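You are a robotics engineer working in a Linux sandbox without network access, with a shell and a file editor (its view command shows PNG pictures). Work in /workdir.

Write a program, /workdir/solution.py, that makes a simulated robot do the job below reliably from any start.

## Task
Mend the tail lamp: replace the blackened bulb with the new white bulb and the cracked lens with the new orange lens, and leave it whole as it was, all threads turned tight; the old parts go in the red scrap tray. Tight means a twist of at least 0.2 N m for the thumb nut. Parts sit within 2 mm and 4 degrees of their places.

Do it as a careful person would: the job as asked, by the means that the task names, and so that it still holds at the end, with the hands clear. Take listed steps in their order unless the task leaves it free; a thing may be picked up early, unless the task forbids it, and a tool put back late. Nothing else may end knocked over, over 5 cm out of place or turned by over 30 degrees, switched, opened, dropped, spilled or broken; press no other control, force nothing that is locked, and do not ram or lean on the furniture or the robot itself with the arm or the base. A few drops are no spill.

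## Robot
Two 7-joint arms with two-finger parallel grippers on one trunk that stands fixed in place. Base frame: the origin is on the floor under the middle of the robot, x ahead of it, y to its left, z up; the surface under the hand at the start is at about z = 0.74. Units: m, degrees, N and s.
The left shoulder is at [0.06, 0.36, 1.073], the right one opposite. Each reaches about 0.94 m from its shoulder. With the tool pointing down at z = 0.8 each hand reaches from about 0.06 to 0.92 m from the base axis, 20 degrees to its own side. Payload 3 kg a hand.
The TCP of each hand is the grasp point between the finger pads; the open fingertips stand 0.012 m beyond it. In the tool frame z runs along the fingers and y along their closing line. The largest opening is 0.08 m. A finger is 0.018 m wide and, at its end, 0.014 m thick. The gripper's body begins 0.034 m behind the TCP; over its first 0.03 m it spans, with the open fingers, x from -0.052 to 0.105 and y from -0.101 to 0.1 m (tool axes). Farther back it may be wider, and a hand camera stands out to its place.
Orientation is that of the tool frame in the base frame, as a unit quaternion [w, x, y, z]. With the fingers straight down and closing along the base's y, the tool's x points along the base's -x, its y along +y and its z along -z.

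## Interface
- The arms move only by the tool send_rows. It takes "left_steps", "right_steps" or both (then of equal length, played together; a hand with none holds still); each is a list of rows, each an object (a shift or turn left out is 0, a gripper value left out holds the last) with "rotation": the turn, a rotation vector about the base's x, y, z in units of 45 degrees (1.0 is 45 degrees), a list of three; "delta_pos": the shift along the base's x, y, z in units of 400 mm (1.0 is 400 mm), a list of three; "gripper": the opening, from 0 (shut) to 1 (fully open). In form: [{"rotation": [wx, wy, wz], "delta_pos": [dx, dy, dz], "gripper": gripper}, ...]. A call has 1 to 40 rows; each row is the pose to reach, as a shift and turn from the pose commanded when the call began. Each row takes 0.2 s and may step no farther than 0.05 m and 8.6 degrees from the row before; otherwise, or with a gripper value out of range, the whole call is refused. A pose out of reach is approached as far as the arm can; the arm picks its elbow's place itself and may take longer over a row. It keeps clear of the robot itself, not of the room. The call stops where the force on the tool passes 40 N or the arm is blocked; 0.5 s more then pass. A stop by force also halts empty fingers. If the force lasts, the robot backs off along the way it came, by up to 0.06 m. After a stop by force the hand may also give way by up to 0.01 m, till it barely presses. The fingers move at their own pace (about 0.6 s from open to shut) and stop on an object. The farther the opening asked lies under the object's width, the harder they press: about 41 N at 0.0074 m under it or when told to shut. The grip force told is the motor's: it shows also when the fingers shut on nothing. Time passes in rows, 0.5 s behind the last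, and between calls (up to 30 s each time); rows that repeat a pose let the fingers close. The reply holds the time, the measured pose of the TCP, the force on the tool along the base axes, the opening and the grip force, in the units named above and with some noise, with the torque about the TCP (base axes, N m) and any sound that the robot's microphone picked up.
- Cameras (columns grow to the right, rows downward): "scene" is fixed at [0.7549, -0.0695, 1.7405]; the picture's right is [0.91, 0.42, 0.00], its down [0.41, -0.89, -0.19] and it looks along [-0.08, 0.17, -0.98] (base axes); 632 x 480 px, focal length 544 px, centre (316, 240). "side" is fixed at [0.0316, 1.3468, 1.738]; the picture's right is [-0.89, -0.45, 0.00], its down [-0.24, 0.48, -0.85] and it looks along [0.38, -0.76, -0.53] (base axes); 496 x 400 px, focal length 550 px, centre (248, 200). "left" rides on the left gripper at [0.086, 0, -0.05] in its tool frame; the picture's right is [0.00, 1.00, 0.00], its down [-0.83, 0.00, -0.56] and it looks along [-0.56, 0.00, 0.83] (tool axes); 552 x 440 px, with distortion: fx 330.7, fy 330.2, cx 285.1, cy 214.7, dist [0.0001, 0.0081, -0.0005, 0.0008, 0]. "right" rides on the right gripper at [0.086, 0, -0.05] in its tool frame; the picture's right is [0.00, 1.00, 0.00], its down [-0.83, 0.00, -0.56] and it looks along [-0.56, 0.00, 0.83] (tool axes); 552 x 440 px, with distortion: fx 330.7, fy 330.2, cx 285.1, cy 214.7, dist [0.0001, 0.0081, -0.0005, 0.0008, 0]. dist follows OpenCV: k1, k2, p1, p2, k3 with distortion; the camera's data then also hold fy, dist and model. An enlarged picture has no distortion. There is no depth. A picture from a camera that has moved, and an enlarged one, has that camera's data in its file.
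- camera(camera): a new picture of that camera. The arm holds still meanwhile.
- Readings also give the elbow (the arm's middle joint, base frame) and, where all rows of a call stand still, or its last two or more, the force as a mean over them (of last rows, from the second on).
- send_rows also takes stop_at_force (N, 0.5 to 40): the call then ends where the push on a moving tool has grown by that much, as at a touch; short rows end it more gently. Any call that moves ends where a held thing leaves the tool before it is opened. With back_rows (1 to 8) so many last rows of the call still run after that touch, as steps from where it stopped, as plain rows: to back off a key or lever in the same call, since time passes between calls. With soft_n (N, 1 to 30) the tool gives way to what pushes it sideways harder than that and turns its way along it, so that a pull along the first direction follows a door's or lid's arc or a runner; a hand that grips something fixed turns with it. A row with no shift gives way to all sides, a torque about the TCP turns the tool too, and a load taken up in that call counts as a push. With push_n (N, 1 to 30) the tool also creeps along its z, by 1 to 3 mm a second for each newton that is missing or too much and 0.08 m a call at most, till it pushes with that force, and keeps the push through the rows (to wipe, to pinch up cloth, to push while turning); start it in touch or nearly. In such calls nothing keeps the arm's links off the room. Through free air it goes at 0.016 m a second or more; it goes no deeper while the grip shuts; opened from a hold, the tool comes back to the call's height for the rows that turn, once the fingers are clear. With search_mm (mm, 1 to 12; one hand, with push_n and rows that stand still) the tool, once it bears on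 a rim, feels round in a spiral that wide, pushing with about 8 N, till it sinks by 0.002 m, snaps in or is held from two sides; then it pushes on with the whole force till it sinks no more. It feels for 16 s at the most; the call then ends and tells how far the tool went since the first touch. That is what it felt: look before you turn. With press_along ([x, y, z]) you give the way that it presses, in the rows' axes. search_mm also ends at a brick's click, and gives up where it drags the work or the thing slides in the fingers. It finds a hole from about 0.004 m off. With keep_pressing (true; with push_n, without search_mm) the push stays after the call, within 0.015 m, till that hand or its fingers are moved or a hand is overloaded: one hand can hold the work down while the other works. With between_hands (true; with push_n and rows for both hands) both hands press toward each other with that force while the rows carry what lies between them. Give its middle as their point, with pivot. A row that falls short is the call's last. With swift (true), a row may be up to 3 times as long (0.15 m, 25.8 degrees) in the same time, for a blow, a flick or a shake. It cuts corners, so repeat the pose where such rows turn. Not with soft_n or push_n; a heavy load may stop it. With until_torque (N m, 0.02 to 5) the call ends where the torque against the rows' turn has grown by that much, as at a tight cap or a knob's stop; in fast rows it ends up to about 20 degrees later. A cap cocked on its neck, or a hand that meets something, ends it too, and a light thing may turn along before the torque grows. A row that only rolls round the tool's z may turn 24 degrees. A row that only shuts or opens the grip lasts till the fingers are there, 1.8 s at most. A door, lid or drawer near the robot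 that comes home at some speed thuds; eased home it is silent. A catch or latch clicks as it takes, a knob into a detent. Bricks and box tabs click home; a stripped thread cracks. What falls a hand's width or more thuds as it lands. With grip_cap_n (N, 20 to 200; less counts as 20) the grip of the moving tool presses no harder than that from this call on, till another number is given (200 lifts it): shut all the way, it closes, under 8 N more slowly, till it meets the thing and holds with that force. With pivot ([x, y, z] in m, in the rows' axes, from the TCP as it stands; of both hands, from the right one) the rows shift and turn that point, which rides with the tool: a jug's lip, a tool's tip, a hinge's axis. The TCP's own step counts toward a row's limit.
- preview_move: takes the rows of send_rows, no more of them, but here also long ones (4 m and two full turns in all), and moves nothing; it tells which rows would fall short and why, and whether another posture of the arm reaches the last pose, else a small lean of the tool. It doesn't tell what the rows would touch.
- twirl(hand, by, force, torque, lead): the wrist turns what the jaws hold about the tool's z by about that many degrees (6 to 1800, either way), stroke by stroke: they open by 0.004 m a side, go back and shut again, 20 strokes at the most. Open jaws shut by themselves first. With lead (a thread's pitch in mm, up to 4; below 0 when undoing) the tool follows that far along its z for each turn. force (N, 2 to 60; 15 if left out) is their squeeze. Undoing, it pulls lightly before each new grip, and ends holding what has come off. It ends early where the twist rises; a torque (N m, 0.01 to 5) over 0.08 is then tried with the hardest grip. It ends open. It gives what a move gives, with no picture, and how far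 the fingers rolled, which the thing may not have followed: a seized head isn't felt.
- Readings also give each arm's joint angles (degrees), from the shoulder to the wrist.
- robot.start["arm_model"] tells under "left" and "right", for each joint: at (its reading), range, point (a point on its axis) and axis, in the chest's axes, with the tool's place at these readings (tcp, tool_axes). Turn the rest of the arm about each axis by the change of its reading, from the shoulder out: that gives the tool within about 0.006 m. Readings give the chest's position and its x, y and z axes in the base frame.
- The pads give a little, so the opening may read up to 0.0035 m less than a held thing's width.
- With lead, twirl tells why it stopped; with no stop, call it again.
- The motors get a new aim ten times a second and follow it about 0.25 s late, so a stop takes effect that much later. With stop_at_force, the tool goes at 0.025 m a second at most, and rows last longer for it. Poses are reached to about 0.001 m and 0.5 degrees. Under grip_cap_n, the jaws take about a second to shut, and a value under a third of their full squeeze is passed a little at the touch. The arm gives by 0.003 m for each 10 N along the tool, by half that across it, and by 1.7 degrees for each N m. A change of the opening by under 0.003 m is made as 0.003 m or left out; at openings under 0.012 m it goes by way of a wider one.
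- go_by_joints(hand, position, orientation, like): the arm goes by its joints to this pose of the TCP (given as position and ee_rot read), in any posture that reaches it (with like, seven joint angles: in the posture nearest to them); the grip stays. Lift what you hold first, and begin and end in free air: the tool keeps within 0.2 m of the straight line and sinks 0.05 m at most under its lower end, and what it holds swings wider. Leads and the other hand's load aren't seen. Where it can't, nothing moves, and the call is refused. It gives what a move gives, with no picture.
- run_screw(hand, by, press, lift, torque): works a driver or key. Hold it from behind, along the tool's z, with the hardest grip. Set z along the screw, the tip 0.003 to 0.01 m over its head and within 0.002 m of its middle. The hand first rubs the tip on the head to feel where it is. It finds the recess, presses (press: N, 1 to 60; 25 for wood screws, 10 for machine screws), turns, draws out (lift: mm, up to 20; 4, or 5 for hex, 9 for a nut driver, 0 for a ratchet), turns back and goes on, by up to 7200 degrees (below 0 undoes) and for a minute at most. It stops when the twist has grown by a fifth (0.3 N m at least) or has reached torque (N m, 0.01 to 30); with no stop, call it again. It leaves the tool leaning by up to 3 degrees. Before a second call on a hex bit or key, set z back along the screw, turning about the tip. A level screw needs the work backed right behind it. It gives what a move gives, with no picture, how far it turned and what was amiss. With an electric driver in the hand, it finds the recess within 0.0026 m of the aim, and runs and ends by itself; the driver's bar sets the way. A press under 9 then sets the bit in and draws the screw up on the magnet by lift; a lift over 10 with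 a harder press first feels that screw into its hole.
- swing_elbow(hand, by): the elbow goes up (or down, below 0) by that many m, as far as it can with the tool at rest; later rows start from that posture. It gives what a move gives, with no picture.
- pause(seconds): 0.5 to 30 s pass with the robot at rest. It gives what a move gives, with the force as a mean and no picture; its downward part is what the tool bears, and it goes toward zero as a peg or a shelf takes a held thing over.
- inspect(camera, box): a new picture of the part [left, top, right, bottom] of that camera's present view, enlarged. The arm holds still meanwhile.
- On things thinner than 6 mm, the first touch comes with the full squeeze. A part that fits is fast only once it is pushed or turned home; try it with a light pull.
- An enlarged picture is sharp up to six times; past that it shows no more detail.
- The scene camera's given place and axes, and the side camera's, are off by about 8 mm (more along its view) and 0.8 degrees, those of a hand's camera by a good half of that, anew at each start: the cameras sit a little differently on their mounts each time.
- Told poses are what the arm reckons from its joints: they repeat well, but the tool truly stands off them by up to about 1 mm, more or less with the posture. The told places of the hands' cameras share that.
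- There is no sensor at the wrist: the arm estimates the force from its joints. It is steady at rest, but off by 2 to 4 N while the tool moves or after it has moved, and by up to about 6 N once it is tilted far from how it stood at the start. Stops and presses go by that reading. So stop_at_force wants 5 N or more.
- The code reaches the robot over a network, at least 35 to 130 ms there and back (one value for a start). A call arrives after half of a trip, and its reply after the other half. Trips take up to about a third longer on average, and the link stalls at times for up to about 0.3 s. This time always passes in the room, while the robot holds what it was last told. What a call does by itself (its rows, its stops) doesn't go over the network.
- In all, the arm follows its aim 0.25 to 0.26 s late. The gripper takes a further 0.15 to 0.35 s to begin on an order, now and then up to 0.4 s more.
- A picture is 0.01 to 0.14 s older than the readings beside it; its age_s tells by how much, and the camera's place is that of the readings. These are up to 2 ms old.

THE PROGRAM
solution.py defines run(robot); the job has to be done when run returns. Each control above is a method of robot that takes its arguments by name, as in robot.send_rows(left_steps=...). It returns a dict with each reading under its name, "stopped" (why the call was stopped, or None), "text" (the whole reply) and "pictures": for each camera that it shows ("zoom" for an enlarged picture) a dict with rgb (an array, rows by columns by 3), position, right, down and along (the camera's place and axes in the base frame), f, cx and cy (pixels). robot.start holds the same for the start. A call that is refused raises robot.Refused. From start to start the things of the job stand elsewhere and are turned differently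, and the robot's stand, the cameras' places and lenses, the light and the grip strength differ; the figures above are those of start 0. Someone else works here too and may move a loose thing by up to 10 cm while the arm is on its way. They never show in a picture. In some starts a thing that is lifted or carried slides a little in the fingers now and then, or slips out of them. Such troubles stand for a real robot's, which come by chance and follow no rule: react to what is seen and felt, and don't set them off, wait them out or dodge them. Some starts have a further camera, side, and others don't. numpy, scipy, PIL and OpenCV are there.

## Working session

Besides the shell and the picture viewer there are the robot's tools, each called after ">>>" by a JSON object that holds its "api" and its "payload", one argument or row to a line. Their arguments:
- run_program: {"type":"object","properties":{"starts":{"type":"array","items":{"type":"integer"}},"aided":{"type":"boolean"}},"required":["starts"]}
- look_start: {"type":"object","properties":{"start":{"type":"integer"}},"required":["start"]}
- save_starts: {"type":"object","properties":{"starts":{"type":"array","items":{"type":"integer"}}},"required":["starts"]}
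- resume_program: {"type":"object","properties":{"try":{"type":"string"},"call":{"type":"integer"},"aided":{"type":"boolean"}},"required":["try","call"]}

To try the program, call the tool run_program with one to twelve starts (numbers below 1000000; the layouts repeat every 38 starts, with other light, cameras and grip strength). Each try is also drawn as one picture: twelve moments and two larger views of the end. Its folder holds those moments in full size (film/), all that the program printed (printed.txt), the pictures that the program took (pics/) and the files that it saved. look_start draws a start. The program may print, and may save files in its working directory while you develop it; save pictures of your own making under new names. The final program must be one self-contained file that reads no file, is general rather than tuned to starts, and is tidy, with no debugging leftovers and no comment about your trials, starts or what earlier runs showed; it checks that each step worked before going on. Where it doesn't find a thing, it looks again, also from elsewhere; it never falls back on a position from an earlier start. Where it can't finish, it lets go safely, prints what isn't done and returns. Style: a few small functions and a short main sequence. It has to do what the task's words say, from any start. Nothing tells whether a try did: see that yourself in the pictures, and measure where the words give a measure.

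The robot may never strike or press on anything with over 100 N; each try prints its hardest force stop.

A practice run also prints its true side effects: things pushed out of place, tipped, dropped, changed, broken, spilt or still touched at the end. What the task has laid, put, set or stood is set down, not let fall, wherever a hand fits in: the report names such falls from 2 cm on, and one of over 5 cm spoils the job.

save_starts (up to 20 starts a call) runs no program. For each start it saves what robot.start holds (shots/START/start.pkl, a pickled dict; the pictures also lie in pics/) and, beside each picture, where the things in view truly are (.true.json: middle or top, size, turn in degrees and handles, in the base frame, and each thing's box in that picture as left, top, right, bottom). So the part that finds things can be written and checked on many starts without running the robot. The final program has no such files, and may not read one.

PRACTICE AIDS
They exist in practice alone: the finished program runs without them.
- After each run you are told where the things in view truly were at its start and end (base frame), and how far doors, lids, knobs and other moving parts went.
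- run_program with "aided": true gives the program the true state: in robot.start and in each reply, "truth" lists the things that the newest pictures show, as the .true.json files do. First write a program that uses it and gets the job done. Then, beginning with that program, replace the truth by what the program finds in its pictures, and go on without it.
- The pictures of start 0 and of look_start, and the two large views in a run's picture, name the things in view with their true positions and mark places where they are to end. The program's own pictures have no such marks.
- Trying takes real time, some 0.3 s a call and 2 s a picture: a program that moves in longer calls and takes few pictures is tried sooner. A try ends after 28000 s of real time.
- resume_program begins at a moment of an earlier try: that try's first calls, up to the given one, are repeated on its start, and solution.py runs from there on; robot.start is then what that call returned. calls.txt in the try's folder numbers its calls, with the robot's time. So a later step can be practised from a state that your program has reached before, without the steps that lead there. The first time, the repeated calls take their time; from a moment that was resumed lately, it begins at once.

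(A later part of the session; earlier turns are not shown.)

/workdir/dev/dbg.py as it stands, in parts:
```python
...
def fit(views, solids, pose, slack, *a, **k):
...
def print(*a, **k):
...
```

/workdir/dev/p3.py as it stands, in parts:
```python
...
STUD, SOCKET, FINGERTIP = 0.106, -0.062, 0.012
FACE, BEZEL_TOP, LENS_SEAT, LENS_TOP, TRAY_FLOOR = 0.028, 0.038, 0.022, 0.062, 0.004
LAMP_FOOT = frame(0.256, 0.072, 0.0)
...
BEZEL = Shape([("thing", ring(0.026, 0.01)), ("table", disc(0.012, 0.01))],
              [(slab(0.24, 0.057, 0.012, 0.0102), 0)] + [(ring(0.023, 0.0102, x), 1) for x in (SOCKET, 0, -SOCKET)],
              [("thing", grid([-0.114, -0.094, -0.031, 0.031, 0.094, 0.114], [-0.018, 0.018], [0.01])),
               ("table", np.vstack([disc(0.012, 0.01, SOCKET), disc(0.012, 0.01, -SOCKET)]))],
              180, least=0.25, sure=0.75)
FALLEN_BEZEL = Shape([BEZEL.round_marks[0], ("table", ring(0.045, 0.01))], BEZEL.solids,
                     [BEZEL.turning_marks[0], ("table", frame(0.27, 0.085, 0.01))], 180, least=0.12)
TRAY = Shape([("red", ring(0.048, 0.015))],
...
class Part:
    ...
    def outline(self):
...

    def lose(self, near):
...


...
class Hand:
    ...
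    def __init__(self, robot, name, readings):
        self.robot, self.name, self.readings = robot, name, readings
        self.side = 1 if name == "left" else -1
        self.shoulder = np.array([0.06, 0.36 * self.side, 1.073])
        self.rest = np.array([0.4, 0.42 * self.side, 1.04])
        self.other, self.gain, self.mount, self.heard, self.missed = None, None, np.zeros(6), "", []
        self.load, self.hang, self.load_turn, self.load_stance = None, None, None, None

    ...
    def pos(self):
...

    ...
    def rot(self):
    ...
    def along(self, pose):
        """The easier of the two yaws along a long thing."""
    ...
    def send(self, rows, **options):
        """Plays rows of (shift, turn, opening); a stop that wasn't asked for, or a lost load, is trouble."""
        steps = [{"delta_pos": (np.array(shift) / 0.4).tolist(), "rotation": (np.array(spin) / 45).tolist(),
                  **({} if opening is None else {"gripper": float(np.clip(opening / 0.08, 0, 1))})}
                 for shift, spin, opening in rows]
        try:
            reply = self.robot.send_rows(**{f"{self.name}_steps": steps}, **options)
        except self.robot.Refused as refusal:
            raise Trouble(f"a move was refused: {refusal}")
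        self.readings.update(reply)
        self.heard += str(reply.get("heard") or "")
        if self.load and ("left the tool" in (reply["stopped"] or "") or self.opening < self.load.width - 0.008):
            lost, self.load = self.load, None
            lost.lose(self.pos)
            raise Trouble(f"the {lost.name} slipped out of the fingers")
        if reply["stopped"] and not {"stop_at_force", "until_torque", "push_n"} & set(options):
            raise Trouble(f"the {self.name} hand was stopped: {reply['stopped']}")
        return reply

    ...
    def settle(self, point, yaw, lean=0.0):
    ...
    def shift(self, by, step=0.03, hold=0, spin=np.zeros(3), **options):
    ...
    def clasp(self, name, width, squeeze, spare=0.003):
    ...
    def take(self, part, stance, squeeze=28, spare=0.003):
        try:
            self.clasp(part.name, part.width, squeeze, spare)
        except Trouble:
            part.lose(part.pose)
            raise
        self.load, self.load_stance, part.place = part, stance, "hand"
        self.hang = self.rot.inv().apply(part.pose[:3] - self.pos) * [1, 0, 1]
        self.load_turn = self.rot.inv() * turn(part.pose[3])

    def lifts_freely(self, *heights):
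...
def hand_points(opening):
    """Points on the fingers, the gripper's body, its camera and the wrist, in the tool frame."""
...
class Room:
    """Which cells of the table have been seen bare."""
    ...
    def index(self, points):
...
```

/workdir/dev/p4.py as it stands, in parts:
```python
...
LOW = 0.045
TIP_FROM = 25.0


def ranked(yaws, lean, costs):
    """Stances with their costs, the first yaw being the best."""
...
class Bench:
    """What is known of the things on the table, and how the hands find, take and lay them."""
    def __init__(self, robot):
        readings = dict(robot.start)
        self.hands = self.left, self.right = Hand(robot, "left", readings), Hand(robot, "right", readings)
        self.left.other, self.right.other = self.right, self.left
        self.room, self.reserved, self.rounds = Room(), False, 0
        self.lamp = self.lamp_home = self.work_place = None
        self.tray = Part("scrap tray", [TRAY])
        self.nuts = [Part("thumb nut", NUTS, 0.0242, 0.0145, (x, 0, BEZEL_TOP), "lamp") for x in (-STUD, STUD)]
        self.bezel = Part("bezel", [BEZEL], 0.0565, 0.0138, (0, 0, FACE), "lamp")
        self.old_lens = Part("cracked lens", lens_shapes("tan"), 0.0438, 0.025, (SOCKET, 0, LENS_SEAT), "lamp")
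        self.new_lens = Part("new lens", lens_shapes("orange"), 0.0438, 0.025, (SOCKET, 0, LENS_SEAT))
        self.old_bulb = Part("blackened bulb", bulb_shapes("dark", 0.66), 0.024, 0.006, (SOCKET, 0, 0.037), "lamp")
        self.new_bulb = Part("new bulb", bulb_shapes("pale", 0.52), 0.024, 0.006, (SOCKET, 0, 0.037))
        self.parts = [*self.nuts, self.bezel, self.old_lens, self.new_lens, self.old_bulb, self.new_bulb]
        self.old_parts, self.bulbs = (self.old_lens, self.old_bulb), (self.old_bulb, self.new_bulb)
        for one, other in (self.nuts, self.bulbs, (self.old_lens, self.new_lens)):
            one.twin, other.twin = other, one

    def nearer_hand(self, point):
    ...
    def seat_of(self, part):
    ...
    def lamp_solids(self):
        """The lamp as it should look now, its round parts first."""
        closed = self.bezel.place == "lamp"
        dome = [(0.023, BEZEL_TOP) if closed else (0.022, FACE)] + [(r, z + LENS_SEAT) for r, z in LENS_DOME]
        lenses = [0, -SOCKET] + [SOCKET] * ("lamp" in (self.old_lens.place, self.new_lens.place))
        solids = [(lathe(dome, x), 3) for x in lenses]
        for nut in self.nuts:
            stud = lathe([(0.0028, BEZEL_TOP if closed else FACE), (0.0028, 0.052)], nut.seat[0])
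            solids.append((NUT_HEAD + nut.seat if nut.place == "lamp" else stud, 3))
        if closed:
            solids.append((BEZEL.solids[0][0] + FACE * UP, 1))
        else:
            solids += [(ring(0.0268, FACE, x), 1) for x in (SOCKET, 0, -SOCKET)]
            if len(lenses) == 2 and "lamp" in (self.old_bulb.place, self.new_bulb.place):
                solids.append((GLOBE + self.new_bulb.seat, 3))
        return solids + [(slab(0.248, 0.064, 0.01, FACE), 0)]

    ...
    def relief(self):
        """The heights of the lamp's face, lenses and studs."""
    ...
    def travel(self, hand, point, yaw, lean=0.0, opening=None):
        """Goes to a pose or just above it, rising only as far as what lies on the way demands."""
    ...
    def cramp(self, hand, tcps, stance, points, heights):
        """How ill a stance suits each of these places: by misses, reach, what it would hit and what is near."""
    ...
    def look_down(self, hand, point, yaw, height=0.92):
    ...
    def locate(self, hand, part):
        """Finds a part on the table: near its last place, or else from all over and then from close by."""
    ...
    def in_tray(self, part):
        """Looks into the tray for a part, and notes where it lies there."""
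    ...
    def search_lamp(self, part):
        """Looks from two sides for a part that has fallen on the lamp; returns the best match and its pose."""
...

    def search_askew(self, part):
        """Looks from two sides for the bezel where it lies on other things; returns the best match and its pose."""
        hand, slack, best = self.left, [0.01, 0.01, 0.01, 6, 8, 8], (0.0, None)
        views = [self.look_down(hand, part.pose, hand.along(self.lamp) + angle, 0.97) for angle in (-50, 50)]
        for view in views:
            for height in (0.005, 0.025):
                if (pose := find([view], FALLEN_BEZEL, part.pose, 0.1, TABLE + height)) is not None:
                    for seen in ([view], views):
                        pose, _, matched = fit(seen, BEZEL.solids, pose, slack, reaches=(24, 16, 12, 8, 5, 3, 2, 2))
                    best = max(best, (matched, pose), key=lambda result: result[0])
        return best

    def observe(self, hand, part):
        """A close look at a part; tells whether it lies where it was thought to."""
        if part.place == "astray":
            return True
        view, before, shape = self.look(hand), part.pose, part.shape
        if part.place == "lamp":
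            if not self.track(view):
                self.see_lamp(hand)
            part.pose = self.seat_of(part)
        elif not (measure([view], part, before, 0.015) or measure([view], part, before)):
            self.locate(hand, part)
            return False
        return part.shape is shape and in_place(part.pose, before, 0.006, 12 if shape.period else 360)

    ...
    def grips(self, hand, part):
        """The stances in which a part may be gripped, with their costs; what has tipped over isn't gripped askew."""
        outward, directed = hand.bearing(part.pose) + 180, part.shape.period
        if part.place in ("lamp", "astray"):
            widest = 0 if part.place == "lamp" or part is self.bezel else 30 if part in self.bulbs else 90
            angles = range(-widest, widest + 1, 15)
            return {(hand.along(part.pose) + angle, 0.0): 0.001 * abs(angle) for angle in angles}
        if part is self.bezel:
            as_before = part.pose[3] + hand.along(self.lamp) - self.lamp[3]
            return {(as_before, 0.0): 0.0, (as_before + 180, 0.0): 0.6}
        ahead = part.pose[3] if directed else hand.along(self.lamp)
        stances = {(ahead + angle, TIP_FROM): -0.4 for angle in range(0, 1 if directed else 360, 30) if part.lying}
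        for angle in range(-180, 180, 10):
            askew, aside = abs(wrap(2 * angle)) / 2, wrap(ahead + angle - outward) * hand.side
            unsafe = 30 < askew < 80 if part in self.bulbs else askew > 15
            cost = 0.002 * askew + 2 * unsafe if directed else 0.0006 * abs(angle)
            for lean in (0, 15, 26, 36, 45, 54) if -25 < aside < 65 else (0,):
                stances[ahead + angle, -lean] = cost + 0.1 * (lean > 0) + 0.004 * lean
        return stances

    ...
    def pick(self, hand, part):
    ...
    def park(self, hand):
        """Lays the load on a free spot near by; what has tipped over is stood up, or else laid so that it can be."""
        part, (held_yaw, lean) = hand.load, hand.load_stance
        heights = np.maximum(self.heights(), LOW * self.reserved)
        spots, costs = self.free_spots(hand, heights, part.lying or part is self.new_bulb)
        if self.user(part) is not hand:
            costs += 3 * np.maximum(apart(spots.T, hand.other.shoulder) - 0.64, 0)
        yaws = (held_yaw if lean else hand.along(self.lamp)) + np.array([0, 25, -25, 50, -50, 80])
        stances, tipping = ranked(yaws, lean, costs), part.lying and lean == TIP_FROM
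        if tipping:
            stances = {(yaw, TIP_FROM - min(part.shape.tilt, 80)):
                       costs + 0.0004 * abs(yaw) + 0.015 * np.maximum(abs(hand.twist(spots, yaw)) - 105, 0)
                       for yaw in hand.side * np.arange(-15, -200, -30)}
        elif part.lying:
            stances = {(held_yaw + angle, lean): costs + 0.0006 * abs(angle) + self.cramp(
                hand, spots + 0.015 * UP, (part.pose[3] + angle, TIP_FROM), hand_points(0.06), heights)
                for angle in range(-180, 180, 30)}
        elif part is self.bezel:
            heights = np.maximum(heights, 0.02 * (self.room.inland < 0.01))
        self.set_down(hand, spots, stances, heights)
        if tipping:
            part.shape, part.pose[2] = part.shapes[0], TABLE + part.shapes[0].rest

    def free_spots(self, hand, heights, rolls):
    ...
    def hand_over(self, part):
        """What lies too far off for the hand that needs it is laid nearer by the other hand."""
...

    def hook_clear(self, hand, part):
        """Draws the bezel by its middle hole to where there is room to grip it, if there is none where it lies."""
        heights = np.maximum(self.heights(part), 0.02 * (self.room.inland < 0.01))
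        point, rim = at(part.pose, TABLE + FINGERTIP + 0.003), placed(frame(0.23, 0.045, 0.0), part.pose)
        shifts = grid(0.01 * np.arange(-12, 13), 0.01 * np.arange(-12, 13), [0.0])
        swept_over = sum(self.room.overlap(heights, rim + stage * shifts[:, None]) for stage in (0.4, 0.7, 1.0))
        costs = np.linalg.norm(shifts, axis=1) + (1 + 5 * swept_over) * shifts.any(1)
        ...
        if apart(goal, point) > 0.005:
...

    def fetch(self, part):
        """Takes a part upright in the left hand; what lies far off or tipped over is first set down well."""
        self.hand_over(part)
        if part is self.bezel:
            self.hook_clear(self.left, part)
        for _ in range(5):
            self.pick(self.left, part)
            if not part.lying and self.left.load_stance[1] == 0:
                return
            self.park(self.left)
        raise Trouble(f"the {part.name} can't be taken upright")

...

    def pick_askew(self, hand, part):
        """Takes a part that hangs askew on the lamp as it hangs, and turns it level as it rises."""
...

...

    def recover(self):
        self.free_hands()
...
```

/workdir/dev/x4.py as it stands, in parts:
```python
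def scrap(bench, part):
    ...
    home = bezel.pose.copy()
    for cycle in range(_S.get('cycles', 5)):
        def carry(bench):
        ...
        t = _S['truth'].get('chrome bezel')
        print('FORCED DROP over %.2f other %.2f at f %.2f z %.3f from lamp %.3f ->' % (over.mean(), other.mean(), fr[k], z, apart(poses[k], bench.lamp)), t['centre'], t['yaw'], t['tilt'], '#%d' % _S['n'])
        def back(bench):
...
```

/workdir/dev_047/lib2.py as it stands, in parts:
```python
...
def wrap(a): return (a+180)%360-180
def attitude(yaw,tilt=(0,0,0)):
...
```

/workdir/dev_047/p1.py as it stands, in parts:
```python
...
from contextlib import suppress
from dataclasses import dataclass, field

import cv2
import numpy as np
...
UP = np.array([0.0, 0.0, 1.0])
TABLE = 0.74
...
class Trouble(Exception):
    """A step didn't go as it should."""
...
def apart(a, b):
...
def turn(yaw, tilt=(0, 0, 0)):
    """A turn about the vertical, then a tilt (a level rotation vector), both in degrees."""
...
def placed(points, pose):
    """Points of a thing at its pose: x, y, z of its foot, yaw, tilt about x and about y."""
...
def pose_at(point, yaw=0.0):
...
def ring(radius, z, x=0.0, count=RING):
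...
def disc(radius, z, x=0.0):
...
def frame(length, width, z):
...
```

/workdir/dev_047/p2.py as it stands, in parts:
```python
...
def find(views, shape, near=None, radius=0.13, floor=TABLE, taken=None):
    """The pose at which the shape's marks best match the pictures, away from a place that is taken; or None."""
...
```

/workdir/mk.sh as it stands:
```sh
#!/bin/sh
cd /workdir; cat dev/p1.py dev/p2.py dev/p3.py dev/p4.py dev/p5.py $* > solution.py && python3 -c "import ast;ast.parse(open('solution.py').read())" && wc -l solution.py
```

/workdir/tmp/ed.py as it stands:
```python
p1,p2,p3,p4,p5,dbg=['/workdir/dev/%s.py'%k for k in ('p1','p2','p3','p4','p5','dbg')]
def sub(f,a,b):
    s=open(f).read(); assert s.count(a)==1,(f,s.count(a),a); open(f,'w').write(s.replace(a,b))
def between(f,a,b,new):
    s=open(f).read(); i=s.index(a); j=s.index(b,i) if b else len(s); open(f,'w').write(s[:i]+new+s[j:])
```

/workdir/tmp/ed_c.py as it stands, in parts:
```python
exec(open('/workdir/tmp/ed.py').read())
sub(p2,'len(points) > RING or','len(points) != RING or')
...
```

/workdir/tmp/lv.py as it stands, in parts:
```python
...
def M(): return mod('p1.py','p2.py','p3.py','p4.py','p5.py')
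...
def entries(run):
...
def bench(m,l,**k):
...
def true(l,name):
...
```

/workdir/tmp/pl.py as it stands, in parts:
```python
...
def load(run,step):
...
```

View /workdir/tmp/v2.png

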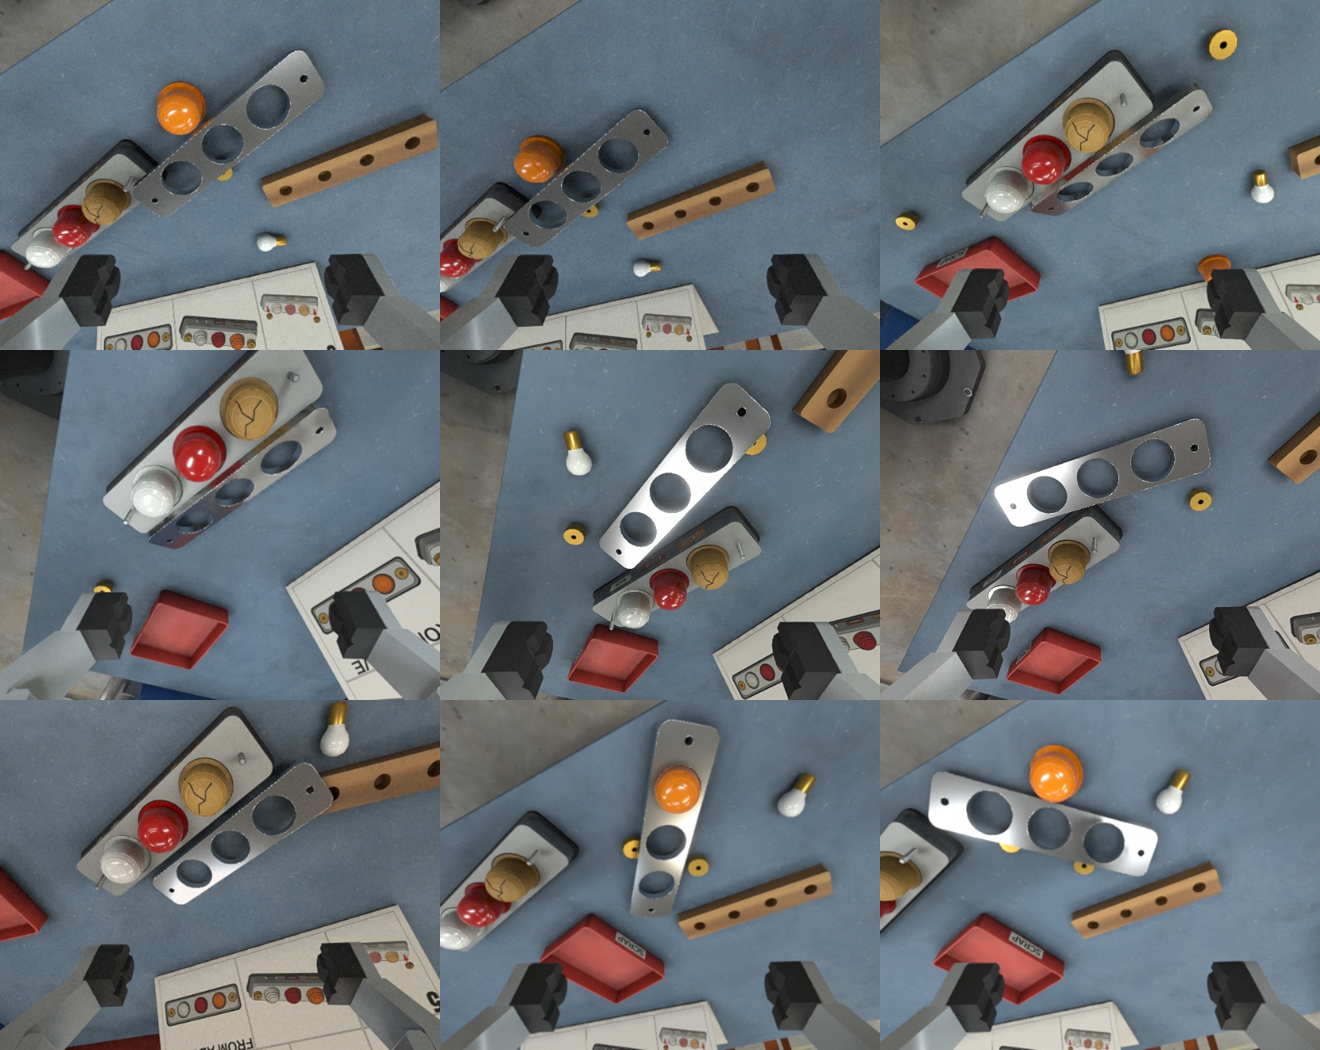

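```bash
cd /workdir; python3 - <<'EOF'
exec(open('/workdir/tmp/ed.py').read())
s=open('dev/p4.py').read()
def cut(s,a,b,new):
    i=s.index(a); j=s.index(b,i); return s[:i]+new+s[j:]
s=cut(s,'    def search_askew','    def observe','''    def search_askew(self, part):
        """Looks from two sides for the bezel, however it lies; returns the best match and its pose."""
        hand, slack, best = self.left, [0.01, 0.01, 0.01, 6, 8, 8], (0.0, None)
        views = [self.look_down(hand, part.pose, hand.along(self.lamp) + angle, 0.97) for angle in (-50, 50)]
        for view, height in product(views, (0.005, 0.025)):
            rough = find([view], FALLEN_BEZEL, part.pose, 0.12, TABLE + height)
            for x in (0, SOCKET, -SOCKET) if rough is not None else ():
                pose = pose_at(placed([x, 0, 0], rough), part.pose[3] + wrap(2 * (rough[3] - part.pose[3])) / 2)
                for seen in ([view], views, views) if best[0] < 0.9 else ():
                    pose, _, matched = fit(seen, BEZEL.solids, pose, slack, reaches=(24, 16, 12, 8, 5, 3, 2, 2))
                    best = (matched, pose) if matched > best[0] and seen is views else best
        return best

''')
s=cut(s,'    def hook_clear','    def fetch','')
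s=cut(s,'    def pick_askew','    def recover','''    def best_hold(self, hand, part):
        """The hold on the fallen bezel that leaves the hand most room and has been tried least."""
        heights, costs = np.maximum(self.heights(part, "lamp"), self.relief()), {}
        for hold in BEZEL_HOLDS:
            x, angle, width = hold
            upright, tcps = attitude(part.pose[3] + angle), placed([[x, 0, part.grip]], part.pose)
            points = (upright.inv() * turn(0, [*part.pose[4:], 0]) * upright).apply(hand_points(width + 0.02))
            costs[hold] = abs(x) + self.cramp(hand, tcps, (part.pose[3] + angle, 0.0), points, heights)[0]
        self.tried.append(min(costs, key=lambda hold: np.tanh(costs[hold]) + 0.7 * self.tried.count(hold)))
        return self.tried[-1]

    def pick_askew(self, hand, part):
        """Takes the fallen bezel as it lies, and turns it level as it rises."""
        (x, angle, width), tilt = self.best_hold(hand, part), np.r_[part.pose[4:], 0]
        point, yaw = placed([x, 0, part.grip], part.pose), part.pose[3] + angle
        over = placed([x, 0, part.grip + 0.05], part.pose)
        self.travel(hand, over, yaw, opening=width + 0.02)
        hand.settle(over, yaw)
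        hand.shift(over - hand.pos, spin=tilt)
        if hand.shift(point - hand.pos, 0.01, stop_at_force=8)["stopped"] and hand.pos[2] > point[2] + 0.003:
            raise Trouble(f"the hand met something on its way to the {part.name}")
        hand.clasp(part.name, width, 200)
        for rise, spin in ((part.outline()[:, 2].max() - point[2] + 0.01, -tilt), (0.025, np.zeros(3))):
            if hand.shift(rise * UP, 0.003, spin=spin, stop_at_force=12)["stopped"]:
                raise Trouble(f"the {part.name} doesn't come off")
        part.pose = pose_at(hand.pos - turn(part.pose[3]).apply([x, 0, part.grip]), part.pose[3])
        hand.carry(part, (yaw, 0.0), width)
        self.tried.clear()

    def retrieve(self, part):
        """Looks for a fallen part on the lamp, in the tray and on the table; what lies badly is laid well."""
        part.lose(part.pose)
        sure = 0.62 if part is self.bezel else 0.45
        score, pose = self.search_lamp(part) if apart(part.pose, self.lamp) < 0.16 else (0.0, None)
        if score < sure and part is self.bezel:
            score, pose = max((score, pose), self.search_askew(part), key=lambda result: result[0])
        if score < sure:
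            if part in self.old_parts and apart(part.pose, self.tray.pose) < 0.15 and self.in_tray(part):
                return
            with suppress(Trouble):
                self.locate(self.nearer_hand(part.pose), part)
                return
        if score < 0.36:
            raise Trouble(f"the {part.name} has fallen and isn't to be seen")
        part.place, part.pose, part.shape = "astray", pose, part.shapes[0]
        on_its_stud = part in self.nuts and apart(pose, self.seat_of(part)) < 0.005
        if not on_its_stud and part not in self.old_parts:
            (self.pick_askew if part is self.bezel else self.pick)(self.left, part)
            self.park(self.left)

''')
open('dev/p4.py','w').write(s)
sub(p4,'''        if part is self.bezel:
            self.hook_clear(self.left, part)
''','')
sub(p4,'''TIP_FROM = 25.0
''','''TIP_FROM = 25.0
# Holds on the bezel, by its sides or by a web between its holes: where along it, at what angle to it, how wide.
BEZEL_HOLDS = [*product((0.0, -0.05, 0.05), (0, 180), [0.0565]), *product((-0.031, 0.031), (-90, 90), [0.0195])]
''')
sub(p4,"self.room, self.reserved, self.rounds = Room(), False, 0","self.room, self.reserved, self.rounds, self.tried = Room(), False, 0, []")
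sub(p4,'''widest = 0 if part.place == "lamp" or part is self.bezel else 30''','''widest = 0 if part.place == "lamp" else 30''')
sub(p4,'''            heights = np.maximum(heights, 0.02 * (self.room.inland < 0.01))
        self.set_down''','''            heights = np.maximum(heights, 0.02 * (self.room.inland < 0.01))
            if hand.load_width < part.width:
                stances = {(yaw + 90, 0.0): costs + self.cramp(hand, spots + part.grip * UP, (yaw, 0.0),
                                                               hand_points(0.075), heights) for yaw in yaws}
        self.set_down''')
sub(p1,"from dataclasses import dataclass, field\n","from dataclasses import dataclass, field\nfrom itertools import product\n")
sub(p3,'''        self.load, self.load_stance, part.place = part, stance, "hand"
        self.hang = self.rot.inv().apply(part.pose[:3] - self.pos) * [1, 0, 1]
        self.load_turn = self.rot.inv() * turn(part.pose[3])
''','''        self.carry(part, stance, part.width)
        self.hang[1] = 0.0

    def carry(self, part, stance, width):
        self.load, self.load_stance, self.load_width, part.place = part, stance, width, "hand"
        self.hang, self.load_turn = self.rot.inv().apply(part.pose[:3] - self.pos), self.rot.inv() * turn(part.pose[3])
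''')
sub(p3,"self.load, self.hang, self.load_turn, self.load_stance = None, None, None, None","self.load = self.hang = self.load_turn = self.load_stance = self.load_width = None")
sub(p3,"self.opening < self.load.width - 0.008","self.opening < self.load_width - 0.008")
sub(p4,'''        self.hand_over(part)
        for _ in range(5):
            self.pick(self.left, part)
''','''        self.hand_over(part)
        for _ in range(5):
            try:
                self.pick(self.left, part)
            except Trouble:
                if part is self.bezel and part.place == "table":
                    part.lose(part.pose)
                raise
''')
EOF
./mk.sh dev/dbg.py dev/x4.py; awk 'length>120' dev/p?.py
cat > tmp/t_askew.py <<'EOF'
import sys,re,time; sys.path.insert(0,'tmp')
from lv import *
m=M()
for s in sys.argv[1:]:
    txt=open('runs/%s/log.txt'%s).read()
    ns=[int(x) for x in re.findall(r'SEARCHED search_askew.*#(\d+)',txt)]
    L=entries(s)
    for n in ns[:5]:
        ls=[l for l in L if l['n']<=n][-2:]
        bs=[bench(m,l) for l in ls]; b=bs[0][0]; vs=iter([x[2] for x in bs])
        b.look_down=lambda *a,**k: next(vs)
        t0=time.time(); r=b.search_askew(b.bezel); t=[x for l in ls for x in true(l,'chrome bezel')]
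        out=''
        if r[1] is not None:
            b.bezel.pose=r[1]; b.room.bare[:]=True; b.tray.pose=None; out=b.best_hold(b.left,b.bezel)
        print(s,n,round(r[0],2),r[1],t and (t[-1]['centre'],t[-1]['yaw'],t[-1]['tilt']),'%.1fs'%(time.time()-t0),out)
EOF
python3 tmp/t_askew.py 048_start2312 048_start2284 048_start2287 048_start2306 048_start2313 048_start2314 048_start2317 | sed 's/  */ /g; s/048_start//'
```

```text
1672 solution.py
2312 159 0.99 [ 0.5925 0.2685 0.7554 -77.2508 -7.5488 -1.4042] ([0.592, 0.27, 0.761], -77.0, 8) 1.3s (0.031, -90, 0.0195)
2312 194 0.99 [ 0.5928 0.2681 0.755 102.7605 -7.5449 -1.5705] ([0.592, 0.27, 0.761], -77.0, 8) 1.9s (-0.031, -90, 0.0195)
2312 222 0.99 [ 0.5926 0.2683 0.7554 102.7421 -7.6261 -1.524 ] ([0.592, 0.27, 0.761], -77.0, 8) 2.0s (-0.031, -90, 0.0195)
2312 262 0.54 [ 0.6827 0.495 0.7721 89.8599 -0.3759 45.0162] ([0.589, 0.274, 0.761], -77.0, 7) 1.7s (-0.031, -90, 0.0195)
2284 284 0.99 [ 0.5729 0.1481 0.7531 -79.3309 -5.7201 30.5492] ([0.575, 0.148, 0.759], -79.0, 31) 1.4s (0.031, 90, 0.0195)
2284 320 0.99 [ 0.5726 0.148 0.7532 100.4841 -5.6384 30.3036] ([0.575, 0.148, 0.759], -79.0, 31) 1.2s (-0.031, -90, 0.0195)
2284 354 0.98 [ 0.5726 0.1485 0.7543 100.6672 -5.5416 30.5258] ([0.575, 0.148, 0.759], -79.0, 31) 1.3s (-0.031, -90, 0.0195)
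2284 390 0.99 [ 0.5729 0.1481 0.7529 100.738 -5.5291 30.3954] ([0.575, 0.148, 0.759], -79.0, 31) 1.1s (-0.031, -90, 0.0195)
2284 430 1.0 [ 0.5729 0.1478 0.7527 100.7108 -5.7143 30.2368] ([0.575, 0.148, 0.759], -79.0, 31) 1.2s (-0.031, -90, 0.0195)
2287 233 0.77 [ 0.5708 0.1332 0.7496 -112.641 7.9271 18.5419] ([0.574, 0.134, 0.759], -113.0, 31) 2.1s (-0.031, 90, 0.0195)
2287 269 0.95 [ 0.5715 0.1336 0.7536 67.3559 11.8059 28.2054] ([0.574, 0.134, 0.759], -113.0, 30) 0.8s (0.031, -90, 0.0195)
2287 305 0.94 [ 0.5713 0.1335 0.7539 67.004 11.2824 28.125 ] ([0.574, 0.134, 0.759], -113.0, 30) 0.8s (-0.031, -90, 0.0195)
2287 341 0.94 [ 0.5714 0.1336 0.7535 67.2065 11.7239 27.8583] ([0.574, 0.134, 0.759], -113.0, 30) 0.8s (0.031, -90, 0.0195)
2287 377 0.95 [ 0.5714 0.1336 0.7537 67.2565 11.7961 27.8726] ([0.574, 0.134, 0.759], -113.0, 30) 1.0s (0.031, -90, 0.0195)
2306 215 0.99 [ 0.6069 0.0599 0.7478 -100.5269 -2.8715 -16.6779] ([0.604, 0.059, 0.753], -101.0, 17) 0.9s (0.031, -90, 0.0195)
2306 262 0.99 [ 0.607 0.0596 0.7473 79.4987 -2.9127 -16.4235] ([0.604, 0.059, 0.753], -101.0, 17) 0.9s (-0.031, 90, 0.0195)
2306 305 0.99 [ 0.6072 0.0601 0.7475 79.4534 -2.9285 -16.5997] ([0.604, 0.059, 0.753], -101.0, 17) 1.5s (-0.031, 90, 0.0195)
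2306 344 0.99 [ 0.607 0.0602 0.7473 79.4658 -2.9868 -16.5042] ([0.604, 0.059, 0.753], -101.0, 17) 0.8s (-0.031, 90, 0.0195)
2306 387 0.99 [ 0.6069 0.06 0.7473 79.5236 -2.9086 -16.4292] ([0.604, 0.059, 0.753], -101.0, 17) 1.5s (-0.031, 90, 0.0195)
2313 255 0.99 [ 0.5772 0.2631 0.742 -125.8726 -3.4632 -4.6038] ([0.577, 0.264, 0.748], -126.0, 174) 1.0s (0.031, 90, 0.0195)
2313 293 1.0 [ 0.5771 0.2637 0.7425 54.2321 -3.5345 -4.7058] ([0.577, 0.264, 0.748], -126.0, 174) 1.0s (-0.031, -90, 0.0195)
2314 185 0.46 [ 0.5696 0.165 0.7583 -63.5406 -8.2899 9.0764] ([0.626, 0.221, 0.755], -64.0, 5) 2.0s (0.05, 0, 0.0565)
2314 232 1.0 [ 0.6279 0.2227 0.75 116.5818 5.132 -0.1124] ([0.628, 0.22, 0.755], -63.0, 5) 1.0s (0.031, 90, 0.0195)
2314 282 0.51 [ 0.5692 0.1663 0.7573 112.3887 -0.9713 11.1456] ([0.628, 0.22, 0.755], -63.0, 5) 1.9s (0.05, 180, 0.0565)
2314 329 1.0 [ 0.6311 0.2224 0.7504 116.1014 5.0652 -0.1364] ([0.631, 0.22, 0.755], -64.0, 5) 1.0s (0.031, 90, 0.0195)
2314 375 1.0 [ 0.631 0.2221 0.75 116.0222 5.0754 -0.1305] ([0.631, 0.22, 0.755], -64.0, 5) 1.6s (0.031, 90, 0.0195)
2317 170 0.91 [ 0.6992 0.2753 0.7501 -36.6315 -8.3835 8.5321] ([0.7, 0.275, 0.755], -37.0, 12) 1.2s (0.031, -90, 0.0195)
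2317 206 0.92 [ 0.6994 0.2752 0.7493 143.3934 -8.0838 8.5144] ([0.7, 0.275, 0.755], -37.0, 12) 1.1s (-0.031, -90, 0.0195)
2317 286 0.98 [ 0.6926 0.2837 0.7479 -132.6001 -11.5956 -12.4857] ([0.691, 0.284, 0.753], 47.0, 17) 1.0s (-0.05, 0, 0.0565)
2317 321 0.99 [ 0.6926 0.2838 0.7481 47.4305 -11.5067 -12.5187] ([0.691, 0.284, 0.753], 47.0, 17) 1.0s (0.05, 0, 0.0565)
2317 360 0.99 [ 0.6927 0.2841 0.7486 47.443 -11.3361 -12.601 ] ([0.691, 0.284, 0.753], 47.0, 17) 1.1s (0.05, 0, 0.0565)
```

```bash
cd /workdir; python3 - <<'EOF'
exec(open('/workdir/tmp/ed.py').read())
sub(p3, '''[BEZEL.turning_marks[0], ("table", frame(0.27, 0.085, 0.01))], 180, least=0.12)''',
 '''[BEZEL.turning_marks[0], ("table", np.vstack([disc(0.012, 0.01, x) for x in LENSES]))],
                     180, least=0.08)''')
sub(p3,'''FACE, BEZEL_TOP, LENS_SEAT''','''LENSES = (0.0, -SOCKET, SOCKET)
FACE, BEZEL_TOP, LENS_SEAT''')
sub(p3,"(ring(0.023, 0.0102, x), 1) for x in (SOCKET, 0, -SOCKET)]","(ring(0.023, 0.0102, x), 1) for x in LENSES]")
sub(p4,"(ring(0.0268, FACE, x), 1) for x in (SOCKET, 0, -SOCKET)]","(ring(0.0268, FACE, x), 1) for x in LENSES]")
sub(p4,"for x in (0, SOCKET, -SOCKET) if rough","for x in LENSES if rough")
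EOF
python3 tmp/t_askew.py 048_start2312 048_start2284 048_start2287 048_start2306 048_start2313 048_start2314 048_start2317 | sed 's/  */ /g; s/048_start//' | cut -d' ' -f1-3 | tr '\n' ';'
```

```text
2312 159 0.99;2312 194 0.99;2312 222 0.99;2312 262 0.99;2284 284 0.99;2284 320 0.99;2284 354 0.98;2284 390 0.99;2284 430 1.0;2287 233 0.76;2287 269 0.95;2287 305 0.94;2287 341 0.94;2287 377 0.95;2306 215 0.99;2306 262 0.99;2306 305 0.99;2306 344 0.99;2306 387 0.99;2313 255 0.98;2313 293 1.0;2314 185 1.0;2314 232 1.0;2314 282 1.0;2314 329 1.0;2314 375 1.0;2317 170 0.91;2317 206 0.92;2317 286 0.98;2317 321 0.99;2317 360 0.99;
```

```bash
cd /workdir; cat >> dev/x4.py <<'EOF'
_bh = Bench.best_hold
def best_hold(self, hand, part):
    r = _bh(self, hand, part); print('HOLD', r, part.pose); return r
Bench.best_hold = best_hold
EOF
sed -i "s/_S.get('cycles', 5)/_S.get('cycles', 7)/; s/print('FORCED DROP over %.2f other %.2f at f %.2f z %.3f from lamp %.3f ->' % (over.mean(), other.mean(), fr\[k\], z, apart(poses\[k\], bench.lamp)), t\['centre'\], t\['yaw'\], t\['tilt'\], '#%d' % _S\['n'\])/print('FORCED', t['centre'][2], t['tilt'], '#%d' % _S['n'])/" dev/x4.py; ./mk.sh dev/dbg.py dev/x4.py; grep FORCED dev/x4.py
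```

```text
1678 solution.py
        print('FORCED', t['centre'][2], t['tilt'], '#%d' % _S['n'])
```

>>> {"api": "run_program", "payload": {
  "starts": [2312,2284,2287,2306,2314,2317],
  "aided": true
}}

```text
start 2312: the program ran to its end; ended at 522 s after 229 calls; force stops 0; side effects: none; picture: runs/049_start2312/film.png
truly, at the start (base frame, m): tail lamp body middle [0.605, 0.054, 0.766], turned -77.0 degrees; orange lens middle [0.54, 0.247, 0.76], turned 13.0 degrees; red lens middle [0.605, 0.054, 0.782], turned -77.0 degrees; white lens middle [0.619, -0.006, 0.782], turned -77.0 degrees; chrome bezel middle [0.605, 0.054, 0.773], turned -77.0 degrees; white bulb middle [0.78, 0.258, 0.751], turned 3.0 degrees; thumb nut middle [0.581, 0.157, 0.786], turned -77.0 degrees; thumb nut middle [0.629, -0.049, 0.786], turned -77.0 degrees; cracked lens middle [0.591, 0.114, 0.782], turned -77.0 degrees; red scrap tray inside top [0.67, -0.205, 0.744], turned -90.0 degrees; red scrap tray middle [0.67, -0.205, 0.755], turned -90.0 degrees; drilled block middle [0.69, 0.385, 0.749], turned -90.0 degrees
truly, at the end (base frame, m): tail lamp body middle [0.606, 0.053, 0.766], turned -77.0 degrees; orange lens middle [0.529, 0.238, 0.76], turned 13.0 degrees; red lens middle [0.606, 0.053, 0.782], turned -77.0 degrees; white lens middle [0.62, -0.008, 0.782], turned -77.0 degrees; chrome bezel middle [0.623, 0.213, 0.745], turned -55.0 degrees; white bulb middle [0.78, 0.258, 0.751], turned 3.0 degrees; thumb nut middle [0.646, 0.257, 0.747], turned -90.0 degrees; thumb nut middle [0.51, -0.095, 0.747], turned 12.0 degrees; cracked lens middle [0.592, 0.112, 0.782], turned -76.0 degrees; red scrap tray inside top [0.67,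 -0.205, 0.744], turned -90.0 degrees; drilled block middle [0.69, 0.385, 0.749], turned -90.0 degrees
FORCED 0.748 6 #126
Trying to recover the bezel: the fingers didn't close on the bezel
Trying to recover the bezel: the fingers didn't close on the bezel
Trying to recover the bezel: the fingers didn't close on the bezel
Trying to recover the bezel: the fingers didn't close on the bezel
Trying to recover the bezel: the fingers didn't close on the bezel
Trying to recover the bezel: the fingers didn't close on the bezel
Trying to recover the bezel: the fingers didn't close on the bezel
Not done: loosen the blackened bulb; scrap the blackened bulb; fit the new bulb; fit the new lens; put the bezel back; screw a thumb nut tight; screw a thumb nut tight; put the lamp back

start 2284: the program ran to its end; ended at 1401 s after 727 calls; force stops 0; side effects: none; picture: runs/049_start2284/film.png
truly, at the start (base frame, m): tail lamp body middle [0.531, 0.089, 0.766], turned -81.0 degrees; orange lens middle [0.677, 0.112, 0.76], turned -179.0 degrees; red lens middle [0.531, 0.089, 0.782], turned -81.0 degrees; white lens middle [0.54, 0.027, 0.782], turned -81.0 degrees; chrome bezel middle [0.531, 0.089, 0.773], turned -81.0 degrees; white bulb middle [0.705, 0.293, 0.751], turned 113.0 degrees; thumb nut middle [0.515, 0.193, 0.786], turned -81.0 degrees; thumb nut middle [0.547, -0.016, 0.786], turned -81.0 degrees; cracked lens middle [0.521, 0.15, 0.782], turned -81.0 degrees; red scrap tray inside top [0.67, -0.155, 0.744], turned -90.0 degrees; red scrap tray middle [0.67, -0.155, 0.755], turned -90.0 degrees; drilled block middle [0.69, 0.435, 0.749], turned -90.0 degrees
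truly, at the end (base frame, m): tail lamp body middle [0.532, 0.091, 0.766], turned -81.0 degrees; orange lens middle [0.677, 0.112, 0.76], turned -179.0 degrees; red lens middle [0.532, 0.091, 0.782], turned -80.0 degrees; white lens middle [0.542, 0.029, 0.782], turned -81.0 degrees; chrome bezel middle [0.612, 0.166, 0.745], turned -82.0 degrees; white bulb middle [0.705, 0.293, 0.751], turned 113.0 degrees; thumb nut middle [0.507, 0.304, 0.747], turned 22.0 degrees; thumb nut middle [0.525, -0.154, 0.747], turned -59.0 degrees; cracked lens middle [0.522, 0.152, 0.782], turned -81.0 degrees; red scrap tray inside top [0.67, -0.155, 0.744], turned -90.0 degrees; drilled block middle [0.69, 0.435, 0.749], turned -90.0 degrees
FORCED 0.745 0 #145
Trying to recover the bezel: the fingers didn't close on the bezel
Trying to recover the bezel: the fingers didn't close on the bezel
Trying to recover the bezel: the fingers didn't close on the bezel
Trying to recover the bezel: the fingers didn't close on the bezel
Trying to recover the bezel: the hand met something on its way to the bezel
FORCED 0.745 0 #250
Trying to recover the bezel: the fingers didn't close on the bezel
Trying to recover the bezel: the fingers didn't close on the bezel
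Trying to recover the bezel: the fingers didn't close on the bezel
FORCED 0.748 6 #349
Trying to recover the bezel: the fingers didn't close on the bezel
Trying to recover the bezel: the fingers didn't close on the bezel
FORCED 0.745 180 #411
Trying to recover the bezel: the fingers didn't close on the bezel
Trying to recover the bezel: the fingers didn't close on the bezel
Trying to recover the bezel: the fingers didn't close on the bezel
FORCED 0.748 174 #503
Trying to recover the bezel: the fingers didn't close on the bezel
Trying to recover the bezel: the fingers didn't close on the bezel
Trying to recover the bezel: the fingers didn't close on the bezel
FORCED 0.745 0 #600
Trying to recover the bezel: the fingers didn't close on the bezel
Trying to recover the bezel: the fingers didn't close on the bezel
Trying to recover the bezel: the fingers didn't close on the bezel
Trying to recover the bezel: the fingers didn't close on the bezel
Trying to recover the bezel: the fingers didn't close on the bezel
Trying to recover the bezel: the fingers didn't close on the bezel
Trying to recover the bezel: the hand met something on its way to the bezel
Not done: loosen the blackened bulb; scrap the blackened bulb; fit the new bulb; fit the new lens; put the bezel back; screw a thumb nut tight; screw a thumb nut tight; put the lamp back

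start 2287: the program ran to its end; ended at 623 s after 270 calls; force stops 0; side effects: none; picture: runs/049_start2287/film.png
truly, at the start (base frame, m): tail lamp body middle [0.541, 0.177, 0.766], turned -153.0 degrees; orange lens middle [0.456, 0.345, 0.76], turned -86.0 degrees; red lens middle [0.541, 0.177, 0.782], turned -153.0 degrees; white lens middle [0.486, 0.149, 0.782], turned -153.0 degrees; chrome bezel middle [0.541, 0.177, 0.773], turned -153.0 degrees; white bulb middle [0.495, 0.448, 0.751], turned -111.0 degrees; thumb nut middle [0.635, 0.226, 0.786], turned -153.0 degrees; thumb nut middle [0.446, 0.128, 0.786], turned -153.0 degrees; cracked lens middle [0.596, 0.206, 0.782], turned -153.0 degrees; red scrap tray inside top [0.62, -0.155, 0.744], turned -90.0 degrees; red scrap tray middle [0.62, -0.155, 0.755], turned -90.0 degrees; drilled block middle [0.64, 0.435, 0.749], turned -90.0 degrees; tail lamp leaflet middle [0.872, 0.197, 0.873], turned -104.0 degrees
truly, at the end (base frame, m): tail lamp body middle [0.527, 0.159, 0.766], turned -115.0 degrees; orange lens middle [0.456, 0.345, 0.76], turned -86.0 degrees; red lens middle [0.527, 0.159, 0.782], turned -114.0 degrees; white lens middle [0.5, 0.102, 0.782], turned -116.0 degrees; chrome bezel middle [0.609, 0.187, 0.748], turned -114.0 degrees; white bulb middle [0.495, 0.448, 0.751], turned -111.0 degrees; thumb nut middle [0.555, 0.371, 0.747], turned -106.0 degrees; thumb nut middle [0.481, -0.109, 0.747], turned -104.0 degrees; cracked lens middle [0.553, 0.215, 0.782], turned -114.0 degrees; red scrap tray inside top [0.62, -0.155, 0.744], turned -90.0 degrees; drilled block middle [0.64, 0.435, 0.749], turned -90.0 degrees
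FORCED 0.76 32 #144
Trying to recover the bezel: the fingers didn't close on the bezel
Trying to recover the bezel: the fingers didn't close on the bezel
Trying to recover the bezel: the fingers didn't close on the bezel
Trying to recover the bezel: the fingers didn't close on the bezel
Trying to recover the bezel: the hand met something on its way to the bezel
Trying to recover the bezel: the hand met something on its way to the bezel
Trying to recover the bezel: the fingers didn't close on the bezel
Not done: loosen the blackened bulb; scrap the blackened bulb; fit the new bulb; fit the new lens; put the bezel back; screw a thumb nut tight; screw a thumb nut tight; put the lamp back

start 2306: the program ran to its end; ended at 1132 s after 607 calls; force stops 0; side effects: none; picture: runs/049_start2306/film.png
truly, at the start (base frame, m): tail lamp body middle [0.675, -0.071, 0.766], turned -109.0 degrees; orange lens middle [0.6, 0.294, 0.76], turned -90.0 degrees; red lens middle [0.675, -0.071, 0.782], turned -109.0 degrees; white lens middle [0.655, -0.13, 0.782], turned -109.0 degrees; chrome bezel middle [0.675, -0.071, 0.773], turned -109.0 degrees; white bulb middle [0.499, 0.053, 0.751], turned 67.0 degrees; thumb nut middle [0.71, 0.029, 0.786], turned -109.0 degrees; thumb nut middle [0.64, -0.172, 0.786], turned -109.0 degrees; cracked lens middle [0.695, -0.013, 0.782], turned -109.0 degrees; red scrap tray inside top [0.67, -0.305, 0.744], turned -90.0 degrees; red scrap tray middle [0.67, -0.305, 0.755], turned -90.0 degrees; drilled block middle [0.69, 0.285, 0.749], turned -90.0 degrees; tail lamp leaflet middle [0.965, -0.025, 0.873], turned -99.0 degrees
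truly, at the end (base frame, m): tail lamp body middle [0.662, -0.057, 0.766], turned -114.0 degrees; orange lens middle [0.6, 0.294, 0.76], turned -90.0 degrees; red lens middle [0.662, -0.057, 0.782], turned -114.0 degrees; white lens middle [0.637, -0.113, 0.782], turned -107.0 degrees; chrome bezel middle [0.614, 0.011, 0.745], turned 66.0 degrees; white bulb middle [0.499, 0.053, 0.751], turned 67.0 degrees; thumb nut middle [0.791, 0.13, 0.747], turned 20.0 degrees; thumb nut middle [0.526, -0.051, 0.747], turned 67.0 degrees; cracked lens middle [0.687, -0.001, 0.782], turned -114.0 degrees; red scrap tray inside top [0.67, -0.305, 0.744], turned -90.0 degrees; red scrap tray middle [0.67, -0.305, 0.755], turned -90.0 degrees; drilled block middle [0.69, 0.285, 0.749], turned -90.0 degrees
FORCED 0.745 0 #141
Trying to recover the bezel: the fingers didn't close on the bezel
Trying to recover the bezel: the fingers didn't close on the bezel
FORCED 0.745 0 #220
Trying to recover the bezel: the fingers didn't close on the bezel
Trying to recover the bezel: the fingers didn't close on the bezel
FORCED 0.748 5 #298
Trying to recover the bezel: the fingers didn't close on the bezel
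Trying to recover the bezel: the fingers didn't close on the bezel
Trying to recover the bezel: the fingers didn't close on the bezel
Trying to fetch the bezel: the hand met something on its way to the bezel
Trying to fetch the bezel: the fingers didn't close on the bezel
Trying to fetch the bezel: the fingers didn't close on the bezel
Trying to fetch the bezel: the fingers didn't close on the bezel
Trying to fetch the bezel: the fingers didn't close on the bezel
FORCED 0.745 0 #481
Trying to recover the bezel: the fingers didn't close on the bezel
Trying to recover the bezel: the fingers didn't close on the bezel
Trying to recover the bezel: the fingers didn't close on the bezel
Trying to recover the bezel: the fingers didn't close on the bezel
Trying to recover the bezel: the fingers didn't close on the bezel
Trying to recover the bezel: the fingers didn't close on the bezel
Trying to recover the bezel: the hand met something on its way to the bezel
Not done: loosen the blackened bulb; scrap the blackened bulb; fit the new bulb; fit the new lens; put the bezel back; screw a thumb nut tight; screw a thumb nut tight; put the lamp back

start 2314: the program ran to its end; ended at 619 s after 274 calls; force stops 0; side effects: none; picture: runs/049_start2314/film.png
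truly, at the start (base frame, m): tail lamp body middle [0.573, 0.174, 0.766], turned -23.0 degrees; orange lens middle [0.477, 0.408, 0.76], turned 125.0 degrees; red lens middle [0.574, 0.174, 0.782], turned -23.0 degrees; white lens middle [0.63, 0.15, 0.782], turned -23.0 degrees; chrome bezel middle [0.574, 0.174, 0.773], turned -23.0 degrees; white bulb middle [0.536, 0.348, 0.751], turned -135.0 degrees; thumb nut middle [0.476, 0.216, 0.786], turned -23.0 degrees; thumb nut middle [0.671, 0.132, 0.786], turned -23.0 degrees; cracked lens middle [0.517, 0.198, 0.782], turned -23.0 degrees; red scrap tray inside top [0.62, -0.155, 0.744], turned -90.0 degrees; drilled block middle [0.596, 0.414, 0.749], turned -91.0 degrees; red scrap tray middle [0.62, -0.155, 0.755], turned -90.0 degrees
truly, at the end (base frame, m): 
FORCED 0.745 180 #146
Trying to recover the bezel: the fingers didn't close on the bezel
Trying to recover the bezel: the fingers didn't close on the bezel
Trying to recover the bezel: the fingers didn't close on the bezel
Trying to recover the bezel: the fingers didn't close on the bezel
Trying to recover the bezel: the fingers didn't close on the bezel
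Trying to recover the bezel: the fingers didn't close on the bezel
Trying to recover the bezel: the hand met something on its way to the bezel
Not done: loosen the blackened bulb; scrap the blackened bulb; fit the new bulb; fit the new lens; put the bezel back; screw a thumb nut tight; screw a thumb nut tight; put the lamp back

start 2317: the program ran to its end; ended at 959 s after 476 calls; force stops 0; side effects: none; picture: runs/049_start2317/film.png
truly, at the start (base frame, m): tail lamp body middle [0.67, 0.042, 0.766], turned -76.0 degrees; orange lens middle [0.651, 0.3, 0.76], turned 168.0 degrees; red lens middle [0.67, 0.042, 0.782], turned -76.0 degrees; white lens middle [0.685, -0.018, 0.782], turned -76.0 degrees; chrome bezel middle [0.67, 0.042, 0.773], turned -76.0 degrees; white bulb middle [0.713, 0.419, 0.751], turned 71.0 degrees; thumb nut middle [0.643, 0.145, 0.786], turned -76.0 degrees; thumb nut middle [0.696, -0.06, 0.786], turned -76.0 degrees; cracked lens middle [0.654, 0.102, 0.782], turned -76.0 degrees; red scrap tray inside top [0.854, 0.092, 0.744], turned -164.0 degrees; drilled block middle [0.84, 0.335, 0.749], turned -90.0 degrees
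truly, at the end (base frame, m): tail lamp body middle [0.669, 0.044, 0.766], turned -76.0 degrees; orange lens middle [0.623, 0.391, 0.76], turned 154.0 degrees; red lens middle [0.67, 0.044, 0.782], turned -75.0 degrees; white lens middle [0.686, -0.016, 0.782], turned -76.0 degrees; chrome bezel middle [0.735, 0.505, 0.745], turned -176.0 degrees; white bulb middle [0.713, 0.419, 0.751], turned 71.0 degrees; thumb nut middle [0.753, 0.257, 0.747], turned 1.0 degrees; thumb nut middle [0.75, 0.301, 0.747], turned 122.0 degrees; cracked lens middle [0.654, 0.104, 0.782], turned -75.0 degrees; red scrap tray inside top [0.854, 0.092, 0.744], turned -163.0 degrees
FORCED 0.755 14 #126
FORCED 0.745 0 #159
Trying to recover the bezel: the fingers didn't close on the bezel
Trying to recover the bezel: the fingers didn't close on the bezel
FORCED 0.771 18 #238
Trying to recover the bezel: the fingers didn't close on the bezel
Trying to recover the bezel: the fingers didn't close on the bezel
FORCED 0.761 8 #305
Trying to recover the bezel: the fingers didn't close on the bezel
Trying to recover the bezel: the fingers didn't close on the bezel
FORCED 0.748 6 #370
FORCED 0.776 16 #410
FORCED 0.745 0 #450
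Not done: loosen the blackened bulb; scrap the blackened bulb; fit the new bulb; fit the new lens; put the bezel back; screw a thumb nut tight; screw a thumb nut tight; put the lamp back
```

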